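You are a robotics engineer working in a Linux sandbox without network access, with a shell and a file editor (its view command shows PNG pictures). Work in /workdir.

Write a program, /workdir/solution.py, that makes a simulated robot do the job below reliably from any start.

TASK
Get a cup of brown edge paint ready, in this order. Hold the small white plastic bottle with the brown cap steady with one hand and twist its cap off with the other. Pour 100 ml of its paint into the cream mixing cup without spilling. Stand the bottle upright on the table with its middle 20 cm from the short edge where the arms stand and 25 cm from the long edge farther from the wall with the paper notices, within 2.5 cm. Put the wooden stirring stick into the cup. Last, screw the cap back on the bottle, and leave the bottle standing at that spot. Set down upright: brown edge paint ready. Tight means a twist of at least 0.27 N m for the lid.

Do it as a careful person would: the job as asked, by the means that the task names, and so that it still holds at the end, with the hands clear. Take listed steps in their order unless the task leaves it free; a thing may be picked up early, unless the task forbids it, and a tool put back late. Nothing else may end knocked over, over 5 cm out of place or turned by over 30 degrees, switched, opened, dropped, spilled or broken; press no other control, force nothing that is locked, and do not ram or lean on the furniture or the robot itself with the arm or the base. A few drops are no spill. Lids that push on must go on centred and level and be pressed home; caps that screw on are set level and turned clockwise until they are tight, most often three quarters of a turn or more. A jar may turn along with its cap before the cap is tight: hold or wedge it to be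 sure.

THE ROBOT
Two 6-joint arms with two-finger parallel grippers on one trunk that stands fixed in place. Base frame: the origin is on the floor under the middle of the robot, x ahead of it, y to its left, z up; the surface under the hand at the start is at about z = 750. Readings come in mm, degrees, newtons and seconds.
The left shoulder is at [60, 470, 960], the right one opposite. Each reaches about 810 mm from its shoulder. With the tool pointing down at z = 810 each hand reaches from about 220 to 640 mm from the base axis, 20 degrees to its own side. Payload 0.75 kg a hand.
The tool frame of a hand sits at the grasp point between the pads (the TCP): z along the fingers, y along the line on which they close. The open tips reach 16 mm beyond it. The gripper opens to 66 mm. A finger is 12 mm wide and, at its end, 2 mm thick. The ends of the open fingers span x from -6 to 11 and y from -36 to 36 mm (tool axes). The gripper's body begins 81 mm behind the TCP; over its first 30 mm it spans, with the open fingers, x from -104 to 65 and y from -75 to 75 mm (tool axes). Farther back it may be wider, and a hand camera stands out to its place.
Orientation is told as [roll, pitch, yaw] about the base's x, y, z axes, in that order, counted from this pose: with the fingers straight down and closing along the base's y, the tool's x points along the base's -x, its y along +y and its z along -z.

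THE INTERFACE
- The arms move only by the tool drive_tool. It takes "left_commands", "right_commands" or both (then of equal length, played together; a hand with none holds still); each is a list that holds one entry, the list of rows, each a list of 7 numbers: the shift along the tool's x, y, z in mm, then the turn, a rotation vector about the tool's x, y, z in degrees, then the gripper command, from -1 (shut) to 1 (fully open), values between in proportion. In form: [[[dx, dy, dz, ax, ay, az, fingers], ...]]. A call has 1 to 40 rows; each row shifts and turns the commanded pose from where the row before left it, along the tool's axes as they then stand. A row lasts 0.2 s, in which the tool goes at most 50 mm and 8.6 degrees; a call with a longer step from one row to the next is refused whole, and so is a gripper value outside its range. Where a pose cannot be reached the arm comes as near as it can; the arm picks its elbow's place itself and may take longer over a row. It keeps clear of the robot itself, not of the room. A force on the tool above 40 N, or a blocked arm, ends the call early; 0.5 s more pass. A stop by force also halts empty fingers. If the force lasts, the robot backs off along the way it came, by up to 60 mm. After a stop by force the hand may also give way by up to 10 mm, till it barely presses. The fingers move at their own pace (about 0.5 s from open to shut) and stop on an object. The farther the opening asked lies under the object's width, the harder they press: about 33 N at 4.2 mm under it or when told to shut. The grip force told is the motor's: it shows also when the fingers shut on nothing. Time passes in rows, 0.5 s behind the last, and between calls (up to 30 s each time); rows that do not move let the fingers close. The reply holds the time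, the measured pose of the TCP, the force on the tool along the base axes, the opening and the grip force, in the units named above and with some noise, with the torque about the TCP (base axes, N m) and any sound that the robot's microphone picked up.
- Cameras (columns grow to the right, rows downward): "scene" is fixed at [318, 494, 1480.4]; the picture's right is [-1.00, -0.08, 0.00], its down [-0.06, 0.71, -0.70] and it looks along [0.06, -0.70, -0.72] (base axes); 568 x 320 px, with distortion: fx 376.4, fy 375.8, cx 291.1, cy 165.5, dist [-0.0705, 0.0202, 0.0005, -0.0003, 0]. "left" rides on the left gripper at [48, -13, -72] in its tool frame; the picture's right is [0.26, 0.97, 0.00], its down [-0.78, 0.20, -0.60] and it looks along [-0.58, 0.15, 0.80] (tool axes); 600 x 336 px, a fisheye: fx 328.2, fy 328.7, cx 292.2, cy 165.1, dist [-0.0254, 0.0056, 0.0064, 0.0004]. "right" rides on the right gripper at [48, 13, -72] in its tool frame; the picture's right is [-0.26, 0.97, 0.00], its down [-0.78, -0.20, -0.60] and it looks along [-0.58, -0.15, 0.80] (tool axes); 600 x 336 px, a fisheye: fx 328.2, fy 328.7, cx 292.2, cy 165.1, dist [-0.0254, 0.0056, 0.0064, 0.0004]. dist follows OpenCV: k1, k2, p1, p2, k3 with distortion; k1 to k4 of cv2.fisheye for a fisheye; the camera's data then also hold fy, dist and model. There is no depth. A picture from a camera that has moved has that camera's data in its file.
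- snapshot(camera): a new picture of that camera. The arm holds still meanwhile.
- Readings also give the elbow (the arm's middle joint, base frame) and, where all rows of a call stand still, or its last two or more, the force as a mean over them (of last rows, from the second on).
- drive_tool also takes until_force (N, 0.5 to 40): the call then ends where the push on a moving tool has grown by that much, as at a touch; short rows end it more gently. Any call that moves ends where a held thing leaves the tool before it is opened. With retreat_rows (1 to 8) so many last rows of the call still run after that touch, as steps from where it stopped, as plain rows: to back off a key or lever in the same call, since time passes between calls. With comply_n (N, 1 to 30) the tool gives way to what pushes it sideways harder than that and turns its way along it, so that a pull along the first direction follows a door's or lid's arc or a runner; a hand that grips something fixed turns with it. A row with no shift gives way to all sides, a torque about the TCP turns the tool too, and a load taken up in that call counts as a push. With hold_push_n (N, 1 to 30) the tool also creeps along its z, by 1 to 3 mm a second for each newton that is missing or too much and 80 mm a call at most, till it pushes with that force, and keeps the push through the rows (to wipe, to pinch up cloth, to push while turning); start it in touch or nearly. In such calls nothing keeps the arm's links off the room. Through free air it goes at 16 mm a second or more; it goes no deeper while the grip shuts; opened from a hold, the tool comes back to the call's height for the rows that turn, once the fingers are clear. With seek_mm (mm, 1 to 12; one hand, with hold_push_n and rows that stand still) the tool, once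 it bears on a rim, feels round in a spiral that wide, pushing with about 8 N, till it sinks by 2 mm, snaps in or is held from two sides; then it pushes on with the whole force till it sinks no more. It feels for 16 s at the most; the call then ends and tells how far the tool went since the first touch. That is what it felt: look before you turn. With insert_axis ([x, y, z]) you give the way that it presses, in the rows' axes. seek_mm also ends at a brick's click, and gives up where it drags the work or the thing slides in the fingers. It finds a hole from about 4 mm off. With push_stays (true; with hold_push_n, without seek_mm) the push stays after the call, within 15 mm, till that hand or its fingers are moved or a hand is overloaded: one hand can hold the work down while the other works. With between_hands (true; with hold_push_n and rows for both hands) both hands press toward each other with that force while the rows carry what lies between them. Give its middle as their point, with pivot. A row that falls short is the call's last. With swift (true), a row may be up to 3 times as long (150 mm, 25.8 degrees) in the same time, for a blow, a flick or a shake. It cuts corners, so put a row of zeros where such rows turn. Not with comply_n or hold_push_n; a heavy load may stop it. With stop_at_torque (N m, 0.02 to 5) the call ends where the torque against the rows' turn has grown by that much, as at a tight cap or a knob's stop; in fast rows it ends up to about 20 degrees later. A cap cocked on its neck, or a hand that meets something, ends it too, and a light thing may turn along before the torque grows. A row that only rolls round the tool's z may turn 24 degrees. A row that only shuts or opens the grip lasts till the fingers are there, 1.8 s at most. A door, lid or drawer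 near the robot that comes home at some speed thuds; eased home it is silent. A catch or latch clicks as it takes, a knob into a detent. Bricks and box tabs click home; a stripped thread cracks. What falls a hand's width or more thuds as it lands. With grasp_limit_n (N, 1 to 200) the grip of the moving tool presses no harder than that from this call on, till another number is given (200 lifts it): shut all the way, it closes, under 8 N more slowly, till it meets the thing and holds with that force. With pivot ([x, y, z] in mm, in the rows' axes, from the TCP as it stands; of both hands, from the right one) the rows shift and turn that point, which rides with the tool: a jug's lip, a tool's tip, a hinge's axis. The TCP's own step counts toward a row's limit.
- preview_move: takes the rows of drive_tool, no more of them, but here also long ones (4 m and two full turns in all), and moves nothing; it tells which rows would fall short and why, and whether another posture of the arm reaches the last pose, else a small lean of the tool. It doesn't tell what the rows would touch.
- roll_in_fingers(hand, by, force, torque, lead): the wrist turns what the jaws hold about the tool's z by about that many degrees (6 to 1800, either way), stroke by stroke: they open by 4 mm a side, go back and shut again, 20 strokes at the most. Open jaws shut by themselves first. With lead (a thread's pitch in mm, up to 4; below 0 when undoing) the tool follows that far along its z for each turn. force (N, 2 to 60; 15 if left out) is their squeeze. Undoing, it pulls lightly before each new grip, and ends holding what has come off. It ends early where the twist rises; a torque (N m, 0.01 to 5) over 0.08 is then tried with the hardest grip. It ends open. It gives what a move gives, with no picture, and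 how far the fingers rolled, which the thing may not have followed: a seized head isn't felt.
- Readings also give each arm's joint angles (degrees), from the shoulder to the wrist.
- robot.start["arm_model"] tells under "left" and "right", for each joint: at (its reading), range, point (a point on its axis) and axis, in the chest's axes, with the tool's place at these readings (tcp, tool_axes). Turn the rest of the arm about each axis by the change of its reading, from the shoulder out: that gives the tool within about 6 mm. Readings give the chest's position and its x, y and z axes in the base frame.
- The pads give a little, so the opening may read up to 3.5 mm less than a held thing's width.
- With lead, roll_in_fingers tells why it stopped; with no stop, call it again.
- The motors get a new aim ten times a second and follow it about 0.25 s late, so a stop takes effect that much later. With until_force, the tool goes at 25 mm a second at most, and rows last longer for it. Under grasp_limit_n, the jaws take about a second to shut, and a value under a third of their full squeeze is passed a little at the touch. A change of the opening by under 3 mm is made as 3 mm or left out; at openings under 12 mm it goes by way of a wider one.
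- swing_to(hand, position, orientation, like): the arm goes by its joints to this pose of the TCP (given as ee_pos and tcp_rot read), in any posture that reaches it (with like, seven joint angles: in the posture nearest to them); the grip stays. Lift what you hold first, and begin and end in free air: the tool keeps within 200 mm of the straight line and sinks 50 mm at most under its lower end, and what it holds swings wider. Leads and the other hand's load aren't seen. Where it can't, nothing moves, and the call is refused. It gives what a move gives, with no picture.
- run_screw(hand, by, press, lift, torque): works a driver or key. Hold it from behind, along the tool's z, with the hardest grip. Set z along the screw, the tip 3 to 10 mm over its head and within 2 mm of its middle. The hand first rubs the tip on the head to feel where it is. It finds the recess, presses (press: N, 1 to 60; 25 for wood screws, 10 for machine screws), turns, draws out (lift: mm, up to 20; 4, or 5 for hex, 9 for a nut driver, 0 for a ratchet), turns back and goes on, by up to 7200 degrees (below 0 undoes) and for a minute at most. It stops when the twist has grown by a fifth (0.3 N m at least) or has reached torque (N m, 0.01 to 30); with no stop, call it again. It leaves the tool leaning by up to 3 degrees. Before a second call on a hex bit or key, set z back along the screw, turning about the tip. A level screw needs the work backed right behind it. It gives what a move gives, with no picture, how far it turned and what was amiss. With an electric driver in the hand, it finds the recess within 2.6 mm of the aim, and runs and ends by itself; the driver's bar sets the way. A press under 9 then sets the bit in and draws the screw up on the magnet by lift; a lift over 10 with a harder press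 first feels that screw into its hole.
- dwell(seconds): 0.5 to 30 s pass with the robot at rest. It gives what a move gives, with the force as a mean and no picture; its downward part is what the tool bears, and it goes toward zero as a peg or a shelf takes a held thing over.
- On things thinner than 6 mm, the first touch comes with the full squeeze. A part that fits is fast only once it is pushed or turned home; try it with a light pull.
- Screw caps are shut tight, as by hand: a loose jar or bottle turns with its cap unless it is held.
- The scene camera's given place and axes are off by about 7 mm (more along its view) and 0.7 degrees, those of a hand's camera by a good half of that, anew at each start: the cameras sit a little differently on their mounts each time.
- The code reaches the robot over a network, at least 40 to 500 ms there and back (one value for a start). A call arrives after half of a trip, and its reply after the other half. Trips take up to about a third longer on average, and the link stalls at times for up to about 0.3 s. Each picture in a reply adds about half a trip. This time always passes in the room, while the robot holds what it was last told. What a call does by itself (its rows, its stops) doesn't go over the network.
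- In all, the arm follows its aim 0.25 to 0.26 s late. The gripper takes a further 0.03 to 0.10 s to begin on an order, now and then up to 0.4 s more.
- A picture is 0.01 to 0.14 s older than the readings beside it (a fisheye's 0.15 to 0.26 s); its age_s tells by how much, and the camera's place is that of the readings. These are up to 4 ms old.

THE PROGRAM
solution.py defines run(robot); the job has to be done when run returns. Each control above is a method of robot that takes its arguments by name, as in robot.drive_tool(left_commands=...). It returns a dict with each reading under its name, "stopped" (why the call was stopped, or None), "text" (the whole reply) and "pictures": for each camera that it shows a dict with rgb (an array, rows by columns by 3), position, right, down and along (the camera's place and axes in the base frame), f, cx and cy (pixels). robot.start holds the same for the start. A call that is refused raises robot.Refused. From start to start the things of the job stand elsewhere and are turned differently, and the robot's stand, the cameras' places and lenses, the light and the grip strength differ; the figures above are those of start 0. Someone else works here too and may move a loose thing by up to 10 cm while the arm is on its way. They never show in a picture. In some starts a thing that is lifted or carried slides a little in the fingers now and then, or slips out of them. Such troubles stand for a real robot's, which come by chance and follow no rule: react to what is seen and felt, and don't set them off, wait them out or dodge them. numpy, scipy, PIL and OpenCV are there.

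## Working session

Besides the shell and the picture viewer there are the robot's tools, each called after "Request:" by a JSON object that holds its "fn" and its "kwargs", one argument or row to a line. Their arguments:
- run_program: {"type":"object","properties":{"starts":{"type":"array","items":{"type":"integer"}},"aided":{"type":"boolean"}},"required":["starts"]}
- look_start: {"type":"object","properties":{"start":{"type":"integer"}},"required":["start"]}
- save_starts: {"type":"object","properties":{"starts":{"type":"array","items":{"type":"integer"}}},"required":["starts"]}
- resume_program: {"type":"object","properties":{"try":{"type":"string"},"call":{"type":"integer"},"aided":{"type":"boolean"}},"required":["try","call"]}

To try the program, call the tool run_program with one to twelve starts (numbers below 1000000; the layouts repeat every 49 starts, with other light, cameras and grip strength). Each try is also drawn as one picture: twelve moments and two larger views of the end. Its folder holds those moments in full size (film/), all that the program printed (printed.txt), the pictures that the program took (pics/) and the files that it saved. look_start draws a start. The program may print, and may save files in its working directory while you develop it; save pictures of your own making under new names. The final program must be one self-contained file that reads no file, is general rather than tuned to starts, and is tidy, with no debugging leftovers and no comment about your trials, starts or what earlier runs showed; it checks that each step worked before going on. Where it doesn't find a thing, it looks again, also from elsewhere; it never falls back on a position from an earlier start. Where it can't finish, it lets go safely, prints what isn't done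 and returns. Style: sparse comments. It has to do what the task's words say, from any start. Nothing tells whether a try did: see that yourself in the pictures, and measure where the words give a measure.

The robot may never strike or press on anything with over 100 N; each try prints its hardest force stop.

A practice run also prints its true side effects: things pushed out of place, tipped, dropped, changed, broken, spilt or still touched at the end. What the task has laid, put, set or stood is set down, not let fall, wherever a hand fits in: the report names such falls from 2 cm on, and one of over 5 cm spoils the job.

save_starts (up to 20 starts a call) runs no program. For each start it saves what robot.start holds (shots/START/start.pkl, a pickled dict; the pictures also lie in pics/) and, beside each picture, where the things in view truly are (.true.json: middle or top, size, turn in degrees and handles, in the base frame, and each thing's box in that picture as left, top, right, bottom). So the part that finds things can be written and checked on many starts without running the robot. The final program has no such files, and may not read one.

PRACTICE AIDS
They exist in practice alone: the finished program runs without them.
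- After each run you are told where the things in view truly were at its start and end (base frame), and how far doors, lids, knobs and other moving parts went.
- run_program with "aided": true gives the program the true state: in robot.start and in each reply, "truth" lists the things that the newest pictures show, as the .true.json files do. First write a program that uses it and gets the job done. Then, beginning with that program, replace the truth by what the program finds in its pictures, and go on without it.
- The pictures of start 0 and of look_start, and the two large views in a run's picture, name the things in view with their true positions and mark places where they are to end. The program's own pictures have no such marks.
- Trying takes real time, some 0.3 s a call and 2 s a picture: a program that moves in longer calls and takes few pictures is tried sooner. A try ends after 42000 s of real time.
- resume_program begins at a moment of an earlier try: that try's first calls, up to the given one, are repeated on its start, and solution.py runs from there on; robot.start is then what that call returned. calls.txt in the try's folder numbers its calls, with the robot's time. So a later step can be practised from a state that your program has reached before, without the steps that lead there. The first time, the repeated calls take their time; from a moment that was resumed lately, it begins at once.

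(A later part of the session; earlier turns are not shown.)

View /workdir/view/a.png

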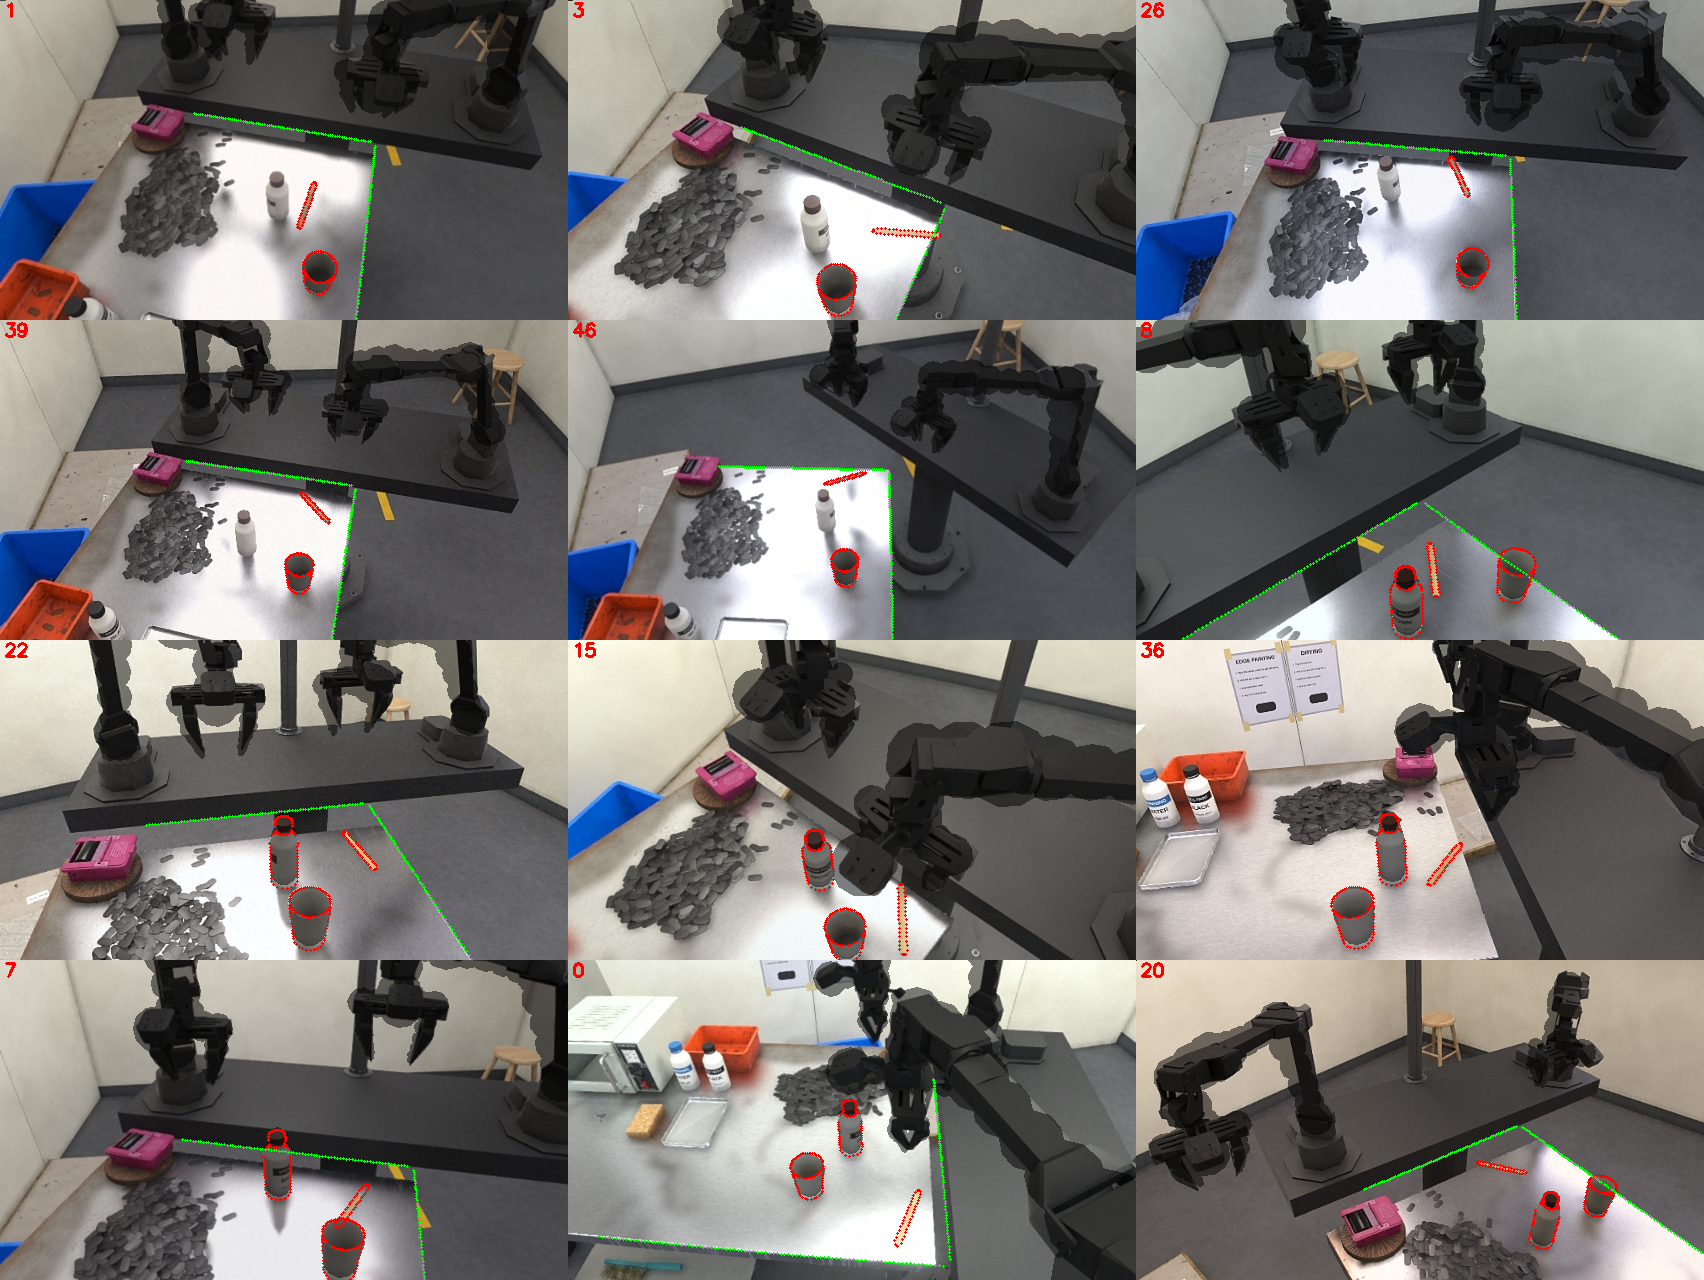

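```bash
cd /workdir; wc -l dev/*.py; cat dev/motion.py dev/body.py
```

```text
   14 dev/an1.py
   62 dev/base.py
   17 dev/body.py
   24 dev/env.py
   63 dev/fing.py
   27 dev/lib.py
   28 dev/logw.py
   12 dev/lst.py
   11 dev/mos.py
  215 dev/motion.py
   19 dev/ov.py
  212 dev/shapes.py
   10 dev/t1.py
   18 dev/t2.py
    9 dev/t3.py
   32 dev/t4.py
  154 dev/vision.py
   34 dev/x3.py
   56 dev/x4.py
   39 dev/x5.py
   15 dev/x6.py
 1071 total
import math
import cv2
import numpy as np

UP = np.array([0.0, 0.0, 1.0])
DOWN = np.diag([-1.0, 1.0, -1.0])


def rot(v):
    return cv2.Rodrigues(np.radians(np.asarray(v, float)))[0]


def rotvec(R):
    w = np.array([R[2, 1] - R[1, 2], R[0, 2] - R[2, 0], R[1, 0] - R[0, 1]]) / 2
    s, c = np.linalg.norm(w), (np.trace(R) - 1) / 2
    if s < 1e-4 and c < 0:
        return np.degrees(cv2.Rodrigues(R)[0].ravel())
    return w * math.degrees(math.atan2(s, c)) / max(s, 1e-12)


def rx(a):
    c, s = math.cos(math.radians(a)), math.sin(math.radians(a))
    return np.array([[1, 0, 0], [0, c, -s], [0, s, c]])


def ry(a):
    c, s = math.cos(math.radians(a)), math.sin(math.radians(a))
    return np.array([[c, 0, s], [0, 1, 0], [-s, 0, c]])


def rz(a):
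    c, s = math.cos(math.radians(a)), math.sin(math.radians(a))
    return np.array([[c, -s, 0], [s, c, 0], [0, 0, 1]])


def unit(v):
    v = np.asarray(v, float)
    return v / np.maximum(np.linalg.norm(v, axis=-1, keepdims=True), 1e-12)


def aim(heading, pitch, roll=0.0):
    """Tool axes with z toward heading, pitched down, and the camera underneath."""
    return rz(heading) @ ry(pitch - 90) @ DOWN @ rz(roll)


def wrap(a):
    return (a + 180.0) % 360.0 - 180.0


class Stuck(Exception):
    pass


class Arm:
    FLANGE = np.array([[0.0, 0, 1], [0, 1, 0], [-1, 0, 0]])
    UPPER, FORE, HAND, CRANK = 305.9, 300.0, 200.0, 11.31
    LOW = np.array([-172.0, -100, 16, -172, -102, -172])
    HIGH = np.array([172.0, 68, 170, 172, 123, 172])
    LAG = np.array([[-0.15, -0.55, -0.65, -0.25, 0.05, -0.25], [0.15, 1.6, 0.35, 0.25, 0.5, 0.25]])
    SPREAD = np.array([0.25, 1.1, 0.5, 0.3, 0.5, 0.3])
    FINE = np.array([0.05, 0.07, 0.1, 0.2, 0.2, 0.2])

    def __init__(self, robot, name):
        self.robot, self.name = robot, name
        self.sign = np.array([-1, 1, 1, -1, 1, -1]) if name == "left" else np.ones(6)
        self.shoulder = np.array([60.0, 470.0 if name == "left" else -470.0, 960.0])
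        self.fingers, self.lag = 1.0, self.LAG.copy()
        self.read(robot.start)
        self.resync()

    def fk(self, q):
        turn = rz(q[0])
        elbow = self.shoulder + self.UPPER * (turn @ ry(q[1] + self.CRANK - 90))[:, 0]
        fore = turn @ ry(q[1] + q[2] - 90)
        R = fore @ rx(q[3]) @ ry(q[4]) @ rx(q[5]) @ self.FLANGE
        return elbow + self.FORE * fore[:, 0] + self.HAND * R[:, 2], R

    def ik(self, p, R, near, limits=True):
        d = p - self.HAND * R[:, 2] - self.shoulder
        flat, far = math.hypot(d[0], d[1]), np.linalg.norm(d)
        c = (far**2 - self.UPPER**2 - self.FORE**2) / (2 * self.UPPER * self.FORE)
        if abs(c) > 1 and limits:
            return None
        bend = math.acos(max(-1, min(1, c)))
        rise = math.atan2(d[2], flat) + math.atan2(self.FORE * math.sin(bend), self.UPPER + self.FORE * math.cos(bend))
        arm = [math.degrees(math.atan2(d[1], d[0])), 90 - self.CRANK - math.degrees(rise), math.degrees(bend) + self.CRANK]
        W = (rz(arm[0]) @ ry(arm[1] + arm[2] - 90)).T @ R @ self.FLANGE.T
        b = math.degrees(math.acos(max(-1, min(1, W[0, 0]))))
        a, c = math.degrees(math.atan2(W[1, 0], -W[2, 0])), math.degrees(math.atan2(W[0, 1], W[0, 2]))
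        best = None
        for wrist in ((a, b, c), (a + 180, -b, c + 180)):
            q = np.array([*arm, *wrist])
            q[[3, 5]] = near[[3, 5]] + wrap(q[[3, 5]] - near[[3, 5]])
            if best is None or np.abs(q - near)[3:].sum() < np.abs(best - near)[3:].sum():
                best = q
        if limits and ((best < self.LOW).any() or (best > self.HIGH).any()):
            return None
        return best

    def balls(self, q=None, width=None):
        q = self.q if q is None else q
        p, R = self.fk(q)
        elbow = self.shoulder + self.UPPER * (rz(q[0]) @ ry(q[1] + self.CRANK - 90))[:, 0]
        hand = hand_balls(self.width if width is None else width, np.sign(self.shoulder[1]))
        return np.vstack([placed(hand, p, R), chain(p - self.HAND * R[:, 2], elbow, [32, 38, 42, 32, 28, 28, 32, 42]),
                          chain(elbow, self.shoulder, [42, 40, 36, 36, 36, 45])])

    def read(self, reply):
        n = self.name
        self.reply = reply
        roll, pitch, yaw = reply[n + "_tcp_rot"]
        self.p, self.R = np.array(reply[n + "_ee_pos"], float), rz(yaw) @ ry(pitch) @ rx(roll) @ DOWN
        self.joints = np.delete(np.array(reply[n + "_joint angles"], float), 2) * self.sign
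        self.q = self.ik(self.p, self.R, self.joints, limits=False)
        self.width = reply[n + "_grip_width"]
        self.force = np.array(reply.get(n + "_mean force", reply[n + "_ft_force"]), float)

    def resync(self):
        self.cmd, self.goal = self.q.copy(), self.q.copy()

    def rows(self, path):
        rows, last = [], self.cmd
        for q in path:
            (p, R), (p1, R1) = self.fk(last), self.fk(q)
            n = int(max(np.linalg.norm(p1 - p) / 46, np.linalg.norm(rotvec(R.T @ R1)) / 8.3)) + 1
            for between in np.linspace(last, q, n + 1)[1:]:
                p1, R1 = self.fk(between)
                rows.append([*map(float, R.T @ (p1 - p)), *map(float, rotvec(R.T @ R1)), float(self.fingers)])
                p, R = p1, R1
            last = q
        return rows

    def play(self, path, **options):
        """Run a path of joint commands; tells why it was stopped, if it was."""
        rows = self.rows(path)
        for i in range(0, len(rows), 40):
            self.read(self.robot.drive_tool(**{self.name + "_commands": [rows[i:i + 40]]}, **options))
            if self.reply["stopped"]:
                self.resync()
                return self.reply["stopped"]
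        self.cmd = np.array(path[-1])
        return None

    def pace(self, points, speed, turn):
        """Resample a chain of joint positions into rows, easing in and out."""
        points = np.array(points)
        fine = np.vstack([np.linspace(a, b, max(2, int(np.abs(b - a).max() / 2) + 2))[:-1]
                          for a, b in zip(points, points[1:])] + [points[-1:]])
        poses = [self.fk(q) for q in fine]
        cost = [max(np.linalg.norm(b[0] - a[0]) / speed, np.linalg.norm(rotvec(a[1].T @ b[1])) / turn,
                    np.abs(qb - qa).max() / 9, 1e-6) for a, b, qa, qb in zip(poses, poses[1:], fine, fine[1:])]
        along = np.r_[0, np.cumsum(cost)]
        n = int(math.ceil(along[-1])) + (2 if along[-1] > 0.6 else 0)
        steps = np.minimum(np.minimum(np.arange(1, n + 1), np.arange(n, 0, -1)) / 2.5, 1)
        at = np.cumsum(steps) / steps.sum() * along[-1]
        return np.array([np.interp(at, along, fine[:, j]) for j in range(6)]).T

    def line(self, q, p, R):
        p0, R0 = self.fk(q)
        turn = rotvec(R0.T @ R)
        n = int(max(np.linalg.norm(p - p0) / 8, np.linalg.norm(turn) / 3)) + 1
        path = [q]
        for t in np.arange(1, n + 1) / n:
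            q = self.ik(p0 + t * (p - p0), R0 @ rot(t * turn), q)
            if q is None:
                return None
            path.append(q)
        return path

    def drive(self, path, free=True, **options):
        """Lead each joint by the lag that its friction causes, and in free air learn that lag."""
        at, command, way, commands = self.q, self.cmd, np.zeros(6), []
        turned = at
        for q in path:
            step = np.sign(q - at) * (np.abs(q - at) > self.FINE)
            turned = np.where(step * way < 0, at, turned)
            way, at = np.where(step != 0, step, way), np.where(step != 0, q, at)
            command = np.where(step > 0, q - self.lag[0], np.where(step < 0, q - self.lag[1], command))
            commands.append(command)
        self.goal = np.array(path[-1])
        stopped = self.play(commands, **options)
        if free and not stopped:
            short = at - self.q
            stuck = (self.q - turned) * way < 0.05
            change = np.where(stuck, way * np.maximum(np.abs(short), 0.08 * (self.LAG[1] - self.LAG[0])), 0.7 * short)
            self.lag = np.clip(self.lag - change * [way > 0, way < 0], self.LAG - self.SPREAD, self.LAG + self.SPREAD)
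        return stopped

    def follow(self, points, speed=30.0, turn=6.0, **options):
        return self.drive(self.pace([self.goal, *points], speed, turn), **options)

    def go(self, p, R=None, settle=0.0, **options):
        path = self.line(self.goal, np.asarray(p, float), self.fk(self.goal)[1] if R is None else R)
        if path is None:
            raise Stuck(f"the {self.name} hand cannot reach {np.round(p)}")
        stopped = self.follow(path[1:], **options)
        if settle and not stopped:
            self.settle(settle)
        return stopped

    def settle(self, tolerance=1.0, tries=5):
        p, R = self.fk(self.goal)
        for _ in range(tries):
            if np.linalg.norm(self.p - p) < tolerance and np.linalg.norm(rotvec(R.T @ self.R)) < 0.6 * tolerance:
                break
            self.drive([self.goal])

    def relax(self):
        """Command the middle of each joint's friction band, so that the arm does not creep."""
        self.play([self.q - self.lag.mean(0)])
        self.goal = self.q.copy()

    def grip(self, opening, rows=1, **options):
        self.fingers = float(np.clip(opening / 33.0 - 1, -1, 1))
        return self.play([self.cmd] * rows, **options)


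def hand_balls(width, side):
    """Balls (x, y, z, radius) that cover a gripper, in its tool frame."""
    finger = [(3, 2, 11, 5.5), (3, 4.5, 1, 8.5), *[(3 + s * x, y, z, r) for s in (1, -1) for x, y, z, r in
                                                    ((5, 8, -12, 9), (10, 12, -26, 11), (16, 17, -44, 14), (14, 19, -62, 14))]]
    return np.array([*[(x, s * (width / 2 + y), z, r) for s in (1, -1) for x, y, z, r in finger],
                     *[(0, y, -87, 23) for y in (-58, -32, 0, 32, 58)], (0, 0, -105, 35), (-85, 0, -108, 33), (-50, 0, -112, 20),
                     (54, -13 * side, -80, 16), (0, 0, -145, 32), (0, 0, -190, 32)], float)


def placed(balls, p, R):
    return np.c_[balls[:, :3] @ R.T + p, balls[:, 3]]


def chain(a, b, radii):
    return np.c_[np.linspace(a, b, len(radii)), radii]
```

```bash
cd /workdir; cat dev/vision.py dev/shapes.py
```

```text
class View:
    """A picture with its camera model and the distance of whatever hides part of it."""

    def __init__(self, picture, shift=(0, 0, 0), turn=(0, 0, 0)):
        self.rgb = picture["rgb"].astype(np.float32)
        self.size = np.array(self.rgb.shape[1::-1])
        u, _, vt = np.linalg.svd([picture["right"], picture["down"], picture["along"]])
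        self.R = rot(turn) @ u @ vt
        self.eye = np.array(picture["position"], float) + np.asarray(shift, float) @ u @ vt
        self.f, self.c = np.array([picture["f"], picture["fy"]]), np.array([picture["cx"], picture["cy"]])
        self.dist, self.fisheye = np.array(picture["dist"], float), picture["model"] == "fisheye"
        self.depth = np.full(self.rgb.shape[:2], 1e4, np.float32)

    def bend(self, t):
        k, s = self.dist, t * t
        if self.fisheye:
            return t * (1 + s * (k[0] + s * (k[1] + s * (k[2] + s * k[3]))))
        return t * (1 + s * (k[0] + s * (k[1] + s * k[4])))

    def project(self, P):
        q = (np.asarray(P, float) - self.eye) @ self.R.T
        r = np.maximum(np.hypot(q[..., 0], q[..., 1]), 1e-9)
        t = np.minimum(np.arctan2(r, q[..., 2]), 1.5 if self.fisheye else 0.95)
        return q[..., :2] * (self.bend(t if self.fisheye else np.tan(t)) / r)[..., None] * self.f + self.c

    def sample(self, uv, image=None, how=cv2.INTER_LINEAR):
        image = self.rgb if image is None else image
        flat = np.asarray(uv, np.float32).reshape(-1, 2)
        places = np.resize(flat, (len(flat) // 1000 + 1, 1000, 2))
        out = cv2.remap(image, places, None, how, borderMode=cv2.BORDER_REPLICATE)
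        return out.reshape(-1, *image.shape[2:])[:len(flat)].reshape(*np.shape(uv)[:-1], *image.shape[2:])

    def sees(self, P, uv=None):
        uv = self.project(P) if uv is None else uv
        free = self.sample(uv, self.depth, cv2.INTER_NEAREST) > np.linalg.norm(P - self.eye, axis=-1)
        return free & ((uv > 2) & (uv < self.size - 3)).all(-1)

    def hide_hull(self, P, distance=0.0):
        cover = np.zeros(self.depth.shape, np.uint8)
        cv2.fillConvexPoly(cover, cv2.convexHull(np.round(self.project(P)).astype(np.int32)), 1)
        self.depth[(cover > 0) & (self.depth > distance)] = distance

    def hide_balls(self, balls):
        turn = np.linspace(0, 2 * np.pi, 12, endpoint=False)[:, None]
        for ball in balls:
            ray = ball[:3] - self.eye
            if ray @ self.R[2] > ball[3]:
                a, b = across(unit(ray))
                self.hide_hull(ball[:3] + ball[3] * (np.cos(turn) * a + np.sin(turn) * b), np.linalg.norm(ray))

    def colour(self, P):
        """The median colour at those points that are in sight."""
        seen = self.sees(P)
        return np.median(self.sample(self.project(P))[seen], 0) + 8 if seen.any() else np.full(3, np.nan)

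    def grain(self, blur):
        """The direction of the edges, as cosine and sine of twice the gradient's angle."""
        r, g, b = np.moveaxis(np.log(cv2.GaussianBlur(self.rgb, (0, 0), blur) + 20), -1, 0)
        gy, gx = np.gradient(np.stack([(r + g + b) / 3, 1.5 * (r - b), r + b - 2 * g]), axis=(1, 2))
        xx, yy, xy = (gx * gx).sum(0), (gy * gy).sum(0), (gx * gy).sum(0)
        return (np.stack([xx - yy, 2 * xy], -1) / (xx + yy + (0.018 / blur) ** 2)[..., None]).astype(np.float32)


def across(axis):
    a = unit(np.cross(axis, [1.0, 0, 0] if abs(axis[0]) < 0.8 else [0, 1.0, 0]))
    return a, np.cross(axis, a)


def lean(axis, x):
    a, b = across(axis)
    return unit(axis + math.radians(x[0]) * a + math.radians(x[1]) * b)


def grid(centre, half, step):
    axes = [np.arange(-(h // s), h // s + 1) * s for h, s in zip(half, np.broadcast_to(step, 3))]
    return np.asarray(centre, float) + np.stack(np.meshgrid(*axes), -1).reshape(-1, 3)


# An outline is (points, tangents, points just inside, kinds); a kind tells what the edge looks like.
DARK_IN, LIGHT_IN, ANY, LIGHT_LINE, DARK_LINE = range(5)


def join(*outlines):
    return tuple(np.concatenate(parts, -2) for parts in zip(*outlines))


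def segment(a, b, inward, n, kind):
    P = np.linspace(a, b, n)
    return P, np.tile(unit(P[-1] - P[0]), (n, 1)), P + inward, np.full((n, 1), kind)


def contrast(profile, kinds):
    """How well each step of the colour profiles across an outline looks like its kind of edge."""
    profile = profile + 20
    grey = profile.mean(-1)
    level = grey.mean(1, keepdims=True)
    rise = (grey[:, 5:-1] - grey[:, 1:-5]) / level
    tint = profile / grey[..., None]
    tint = np.linalg.norm(tint[:, 5:-1] - tint[:, 1:-5], axis=-1)
    line = (grey[:, 3:-3] - (grey[:, 6:] + grey[:, :-6]) / 2) / level
    return 100 * np.choose(kinds, [rise, -rise, np.hypot(rise, 2.5 * tint), line, -line])


def fit(view, outline, x, sigma, reaches, centre=None, floor=3.0):
    """Fit outline(x) to the picture's edges. Gives x and, by point, whether it met an edge and whether it is in sight."""
    x = np.array(x, float)
    centre, sigma = x.copy() if centre is None else np.array(centre, float), np.asarray(sigma, float)
    for reach in reaches:
        P, T, inner, kinds = outline(x)
        uv = view.project(P)
        normal = unit(view.project(P + 0.1 * T) - uv)[:, ::-1] * [1, -1]
        normal *= np.where(((uv - view.project(inner)) * normal).sum(1) < 0, -1, 1)[:, None]
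        steps = np.arange(-reach - 3, reach + 3.1, 0.5)
        strength = contrast(view.sample(uv[:, None] + normal[:, None] * steps[:, None]), kinds)
        steps = steps[3:-3]
        k = 3 + np.argmax((strength * np.exp(-0.5 * (steps / reach) ** 2))[:, 3:-3], 1)
        i = np.arange(len(k))
        for _ in range(2):
            k = k + (strength[i, k + 1] > strength[i, k]) - (strength[i, k - 1] > strength[i, k]).astype(int)
        a, b, c = strength[i, k - 1], strength[i, k], strength[i, k + 1]
        found = steps[k] + 0.25 * np.clip((c - a) / np.maximum(2 * b - a - c, 1e-6), -1, 1)
        seen = view.sees(P, uv) & view.sees(P, uv + normal * found[:, None])
        valid = seen & (b > floor)
        J = np.stack([((view.project(outline(x + 0.02 * e)[0]) - uv) * normal).sum(1) / 0.02 for e in np.eye(len(x))], 1)
        step = np.zeros(len(x))
        for spread in np.geomspace(max(reach / 2, 0.7), max(reach / 6, 0.6), 6):
            w = 4 * valid * np.clip(b / (3 * floor), 0, 1) / (1 + ((found - J @ step) / spread) ** 2) ** 2
            step = np.linalg.solve(J.T * w @ J + np.diag(sigma**-2.0), J.T * w @ found + (centre - x) / sigma**2)
        x += step
    return x, valid & (np.abs(found - J @ step) < 1.0), seen


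def search(view, outline, places, step, count):
    """The few places, well apart, at which the outline runs most nearly along the picture's edges."""
    uv = view.project(places)
    places = places[((uv > -60) & (uv < view.size + 60)).all(1)]
    if not len(places):
        return []
    pixels = step * view.f[0] / np.median(np.linalg.norm(places - view.eye, axis=1))
    grain, scores = view.grain(max(0.8, pixels / 2.5)), []
    for i in range(0, len(places), 2000):
        P, T = outline(places[i:i + 2000])[:2]
        uv = view.project(P)
        u, v = np.moveaxis(unit(view.project(P + 0.3 * T) - uv), -1, 0)
        edges, seen = view.sample(uv, grain), view.sees(P, uv)
        agree = edges[..., 0] * (v * v - u * u) - edges[..., 1] * 2 * u * v
        scores.append((agree * seen).sum(1) / (0.5 * seen.sum(1) + 0.5 * seen.shape[1]))
    scores, best = np.concatenate(scores), []
    while len(best) < count and scores.max() > 0.1:
        best.append(places[scores.argmax()])
        scores[np.linalg.norm(places - best[-1], axis=1) < 3.1 * step] = 0
    return best


class Lathe:
    """Outlines of a round thing as seen from eye; heights count along axis from origin, which may be many places."""

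    def __init__(self, origin, axis, eye):
        self.origin, self.axis = np.asarray(origin, float)[..., None, :], np.asarray(axis, float)
        self.high = (eye - self.origin) @ self.axis
        flat = eye - self.origin - self.high[..., None] * self.axis
        self.off = np.maximum(np.linalg.norm(flat, axis=-1), 1e-6)
        self.near = flat / self.off[..., None]
        self.side = np.cross(self.axis, self.near)

    def spoke(self, angle):
        return np.cos(angle)[..., None] * self.near + np.sin(angle)[..., None] * self.side

    def limb(self, r, h, flare=0.0):
        return np.arccos(np.clip((r + flare * (self.high - h)) / self.off, -0.995, 0.995))

    def arc(self, r, h, first, last, n, kind=ANY):
        angle = first + (last - first) * (np.arange(n) + 0.5) / n
        middle, spoke = self.origin + h * self.axis, self.spoke(angle)
        P = middle + r * spoke
        return P, self.spoke(angle + np.pi / 2), P - 0.05 * r * spoke, np.full((*P.shape[:-1], 1), kind)

    def near_arc(self, r, h, n, kind=ANY, share=1.0):
        return self.arc(r, h, -share * self.limb(r, h), share * self.limb(r, h), n, kind)

    def far_arc(self, r, h, n, kind=ANY):
        return self.arc(r, h, self.limb(r, h), 2 * np.pi - self.limb(r, h), n, kind)

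    def walls(self, r0, h0, r1, h1, n, kind=ANY):
        flare = (r1 - r0) / (h1 - h0)
        spoke = self.spoke(self.limb(r0, h0, flare) * np.repeat([1, -1], n))
        t = np.tile((np.arange(n) + 0.5) / n, 2)[:, None]
        middle = self.origin + (h0 + t * (h1 - h0)) * self.axis
        P = middle + (r0 + t * (r1 - r0)) * spoke
        return P, self.axis + flare * spoke, middle, np.full((*P.shape[:-1], 1), kind)


# The bottle's heights count from its mouth, the cup's from its rim, the cap's from its middle.
TABLE, BOTTLE, CUP = 750.0, 148.0, 90.0
CAP_SEAT = -5.0


def cap_outline(lathe, h=0.0):
    if np.median(lathe.high) < h + 8:
        return join(lathe.walls(16.5, h - 7, 16.5, h + 5, 6), lathe.near_arc(16.0, h + 8, 14))
    return join(lathe.far_arc(16.1, h + 7.8, 26), lathe.walls(16.5, h - 8, 16.5, h + 6, 4))


def ring_outline(lathe, fine):
    if not fine:
        return lathe.near_arc(15.8, -17.6, 16, DARK_LINE, 0.9)
    up = 1 if np.median(lathe.high) > -17.6 else -1
    return join(lathe.near_arc(16.4, -17.6 - 0.6 * up, 24, DARK_IN), lathe.near_arc(14.0, -17.6 + 0.9 * up, 24, LIGHT_IN, 0.9))


def body_outline(lathe):
    parts = [lathe.walls(28, -146, 28, -47, 12), lathe.walls(27.4, -42, 15.4, -22, 5)]
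    if np.median(lathe.high) > 30 + np.median(lathe.off):
        parts[1] = lathe.arc(27.6, -44, lathe.limb(28, -44), lathe.limb(28, -44) + 0.7, 5)
        parts.append(lathe.arc(27.6, -44, -lathe.limb(28, -44), -lathe.limb(28, -44) - 0.7, 5))
    if np.median(lathe.high) > -100:
        parts.append(lathe.near_arc(27.5, -148, 8))
    return join(*parts)


def bottle_outline(mouth, axis, eye, capped):
    lathe = Lathe(mouth, axis, eye)
    high, off = np.median(lathe.high), np.median(lathe.off)
    close = math.hypot(high, off) < 170
    if capped:
        edge = lathe.near_arc(16.4, -18.2, 14, DARK_IN, 0.9)
        return join(cap_outline(lathe, CAP_SEAT), edge, body_outline(lathe))
    if high > 0.3 * off:
        neck = join(lathe.near_arc(13.0, 0, 16, DARK_IN), lathe.far_arc(13.7, 0, 12), lathe.walls(14, -15, 14, -1, 3))
    else:
        neck = join(lathe.walls(14, -15, 14, -1, 5), lathe.near_arc(14, 0, 10))
    return join(ring_outline(lathe, close and abs(high) > 0.4 * off), neck, body_outline(lathe))


def cup_outline(rim, axis, eye):
    lathe = Lathe(rim, axis, eye)
    return join(lathe.far_arc(35.0, 0, 30), lathe.near_arc(33.5, 0, 20, DARK_IN, 0.9),
                lathe.walls(28, -90, 35, 0, 10), lathe.near_arc(28, -90, 12))


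def stick_outline(x, z=TABLE + 3.5):
    along, side = rz(x[2])[:, 0], rz(x[2])[:, 1]
    middle = np.array([x[0], x[1], z])
    return join(*[segment(middle + s * 7 * side - 66 * along, middle + s * 7 * side + 66 * along, -s * side, 16, ANY) for s in (1, -1)],
                *[segment(middle + s * 75 * along - 3 * side, middle + s * 75 * along + 3 * side, -s * along, 4, ANY) for s in (1, -1)])


def table_outline(x):
    corner, along, left = np.array([x[0], x[1], TABLE]), rz(x[2])[:, 0], rz(x[2])[:, 1]
    return join(segment(corner + 15 * along, corner + 750 * along, -left, 90, LIGHT_IN),
                segment(corner - 15 * left, corner - 600 * left, along, 80, LIGHT_IN))


FINGER_EDGES = (((6.5, 0.2, 16.4), (-0.4, 0.2, 16.5), 8), ((-2.5, 0.47, 13.9), (-19.84, 5.18, -35), 20),
                ((8.77, 3.31, 14), (15.65, 17.78, -20), 20))
FINGER = np.array([(-2, 0, 17), (8, 0, 17), (9, 4, 17), (-21, 4.5, -35), (17, 19, -20), (22, 30, -50), (-30, 30, -55), (-30, 7, -55)])


def calibrate_mount(picture, p, R, width):
    """Where a hand camera truly sits, from the edges of the fingers: its shift, its turn and the share of edges met."""
    view = View(picture)
    P, T, inner, kinds = join(*[segment(np.add(a, [0, width / 2, 0]) * [1, s, 1], np.add(b, [0, width / 2, 0]) * [1, s, 1], 0, n, DARK_IN)
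                                for s in (1, -1) for a, b, n in FINGER_EDGES])
    inner = np.sign(P * [0, 1, 0]) * (width / 2 + 3) + [3, 0, 0]
    P, T, inner = P @ R.T + p, T @ R.T, inner @ R.T + p
    uv = view.project(P)
    normal = unit(view.project(P + 0.1 * T) - uv)[:, ::-1] * [1, -1]
    normal *= 2 * np.sign(((uv - view.project(inner)) * normal).sum(1))[:, None]
    grey = cv2.GaussianBlur(np.log(view.rgb.mean(-1) + 15), (0, 0), 1.2)
    shifts = grid(0, [15] * 3, 1.25)
    shifts = shifts[np.linalg.norm(shifts, axis=1) < 16]
    uv = view.project(P - shifts[:, None])
    best = np.clip(view.sample(uv + normal, grey) - view.sample(uv - normal, grey), -0.1, 0.4).mean(1).argmax()

    def outline(x):
        return (P - view.eye - x[:3]) @ rot(x[3:]) + view.eye, T, (inner - view.eye - x[:3]) @ rot(x[3:]) + view.eye, kinds

    x, met, seen = fit(view, outline, [*shifts[best], 0, 0, 0], [8, 8, 8, 0.5, 0.5, 0.5], (6, 4, 3, 3), np.zeros(6), 8.0)
    return view.R @ x[:3], -view.R @ x[3:], met.sum() / max(seen.sum(), 1)


def find_round(view, outline, places, step, axis, check, tilt=2.5, count=5):
    """The place and axis at which a round thing's outline fits best, or None."""
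    best, most = None, 0.5
    free = np.ptp(places[:, 2]) / 2 + (4.0 if view.fisheye else 0.3)
    for place in search(view, lambda P: outline(P, axis, view.eye), places, step, count):
        pixels = step * view.f[0] / np.linalg.norm(place - view.eye)
        x, met, seen = fit(view, lambda x: outline(x[:3], lean(axis, x[3:]), view.eye), [*place, 0, 0],
                           [20, 20, free, *[tilt if view.fisheye else 0.5] * 2], (max(3, round(1.5 * pixels)), 3, 2, 2))
        share = met.sum() / (0.7 * seen.sum() + 0.3 * len(seen))
        if share > most and check(Lathe(x[:3], lean(axis, x[3:]), view.eye)):
            best, most = (x[:3], lean(axis, x[3:])), share
    find_round.share = most
    return best


def is_brown(colour, white):
    r, g, b = colour / white
    return bool(g < 0.7 and r > 1.13 * g and r > 1.15 * b and g > 0.8 * b)


def find_bottle(view, places, step, capped, axis=UP, tilt=2.5):
    def check(lathe):
        white = view.colour(lathe.near_arc(21, -32, 9, share=0.7)[0])
        if capped:
            return is_brown(view.colour(lathe.near_arc(16.5, CAP_SEAT + 2, 9, share=0.7)[0]), white)
        return not view.colour(lathe.near_arc(15.8, -17.6, 9, share=0.7)[0]).mean() > 0.93 * white.mean()

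    return find_round(view, lambda P, a, eye: bottle_outline(P, a, eye, capped), places, step, axis, check, tilt)


def find_cup(view, places, step):
    def check(lathe):
        wall = view.colour(lathe.far_arc(32, -10, 12)[0])
        return bool(wall.mean() > 0.3 * np.percentile(view.rgb, 95) and wall.max() < 1.6 * wall.min())

    return find_round(view, cup_outline, places, step, UP, check)


def plan_view(view, centre, half, step, z):
    """The picture laid flat at height z, with rows along y and columns along x, and which of it is in sight."""
    x, y = np.meshgrid(*[np.arange(c - half, c + half + 0.1, step) for c in centre[:2]])
    P = np.stack([x, y, np.full(x.shape, z)], -1)
    return P, view.sample(view.project(P)), view.sees(P)


def find_stick(view, centre, half, allowed):
    """The stick's middle and heading, as x, y and degrees, or None."""
    P, rgb, seen = plan_view(view, centre, half, 2.0, TABLE + 3)
    warm = np.log((rgb[..., 0] + 15) / (rgb[..., 2] + 15))
    ground = cv2.medianBlur(np.clip(128 + 100 * warm, 0, 255).astype(np.uint8), 25) / 100.0 - 1.28
    warm = (np.clip(warm - ground, 0, 0.3) * seen * (rgb[..., 1] > 0.55 * rgb[..., 0])).astype(np.float32)
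    u, v = np.meshgrid(*[np.arange(-50, 51) * 2.0] * 2)
    candidates = []
    for heading in range(0, 180, 4):
        a, b = np.abs(np.tensordot(rz(heading)[:2, :2].T, [u, v], 1))
        core, around = (a < 74) & (b < 5.5), (a < 98) & (b < 20) & ((a > 79) | (b > 11))
        score = cv2.filter2D(warm, -1, (core / core.sum() - 1.5 * around / around.sum()).astype(np.float32)) * allowed(P)
        candidates.append((score.max(), *P.reshape(-1, 3)[score.argmax(), :2], heading))
    score, *x = max(candidates)
    x, met, seen = fit(view, stick_outline, x, [6, 6, 3], (5 if view.fisheye else 2, 3, 2))
    find_stick.share = score, met.sum() / (0.7 * seen.sum() + 0.3 * len(seen))
    return x if score > 0.05 and met.sum() > 0.4 * (0.7 * seen.sum() + 0.3 * len(seen)) else None


def find_table(view, things):
    """The corner between the table's near short edge and its left long edge, as x, y and heading, or None."""
    P, rgb, seen = plan_view(view, [450, 0], 750, 3.0, TABLE)
    light = np.where(seen, np.log(rgb.mean(-1) + 20), np.nan).astype(np.float32)
    middle, candidates = (len(P) - 1) / 2, []
    for heading in np.arange(-60, 60.1, 1.0):
        turned = cv2.warpAffine(light, cv2.getRotationMatrix2D((middle, middle), heading, 1), light.shape, borderValue=np.nan)
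        long, short = [np.nan_to_num(np.clip(np.roll(turned, s, a) - np.roll(turned, -s, a), 0, 0.35)) for a, s in ((0, 1), (1, -1))]
        long = cv2.boxFilter(long, -1, (220, 1), anchor=(0, 0), borderType=cv2.BORDER_CONSTANT)
        short = cv2.boxFilter(short, -1, (1, 200), anchor=(0, 199), borderType=cv2.BORDER_CONSTANT)
        spots = (np.array(things) - [450, 0]) @ rz(heading)[:2, :2] / 3 + middle
        score = np.sqrt(np.maximum(long * short, 0))
        score[:max(int(spots[:, 1].max()) + 8, 0)] = score[:, max(int(spots[:, 0].min()) - 8, 0):] = 0
        row, column = np.unravel_index(score.argmax(), score.shape)
        candidates.append((score.max(), *([450, 0] + rz(heading)[:2, :2] @ [column - middle, row - middle] * 3), heading))
    score, *x = max(candidates)
    x, met, _ = fit(view, table_outline, x, [10, 10, 2], (5 if view.fisheye else 3, 3, 2), floor=6.0)
    find_table.share = score, met[:90].sum(), met[90:].sum()
    return x if min(met[:90].sum(), met[90:].sum()) >= 12 else None
```

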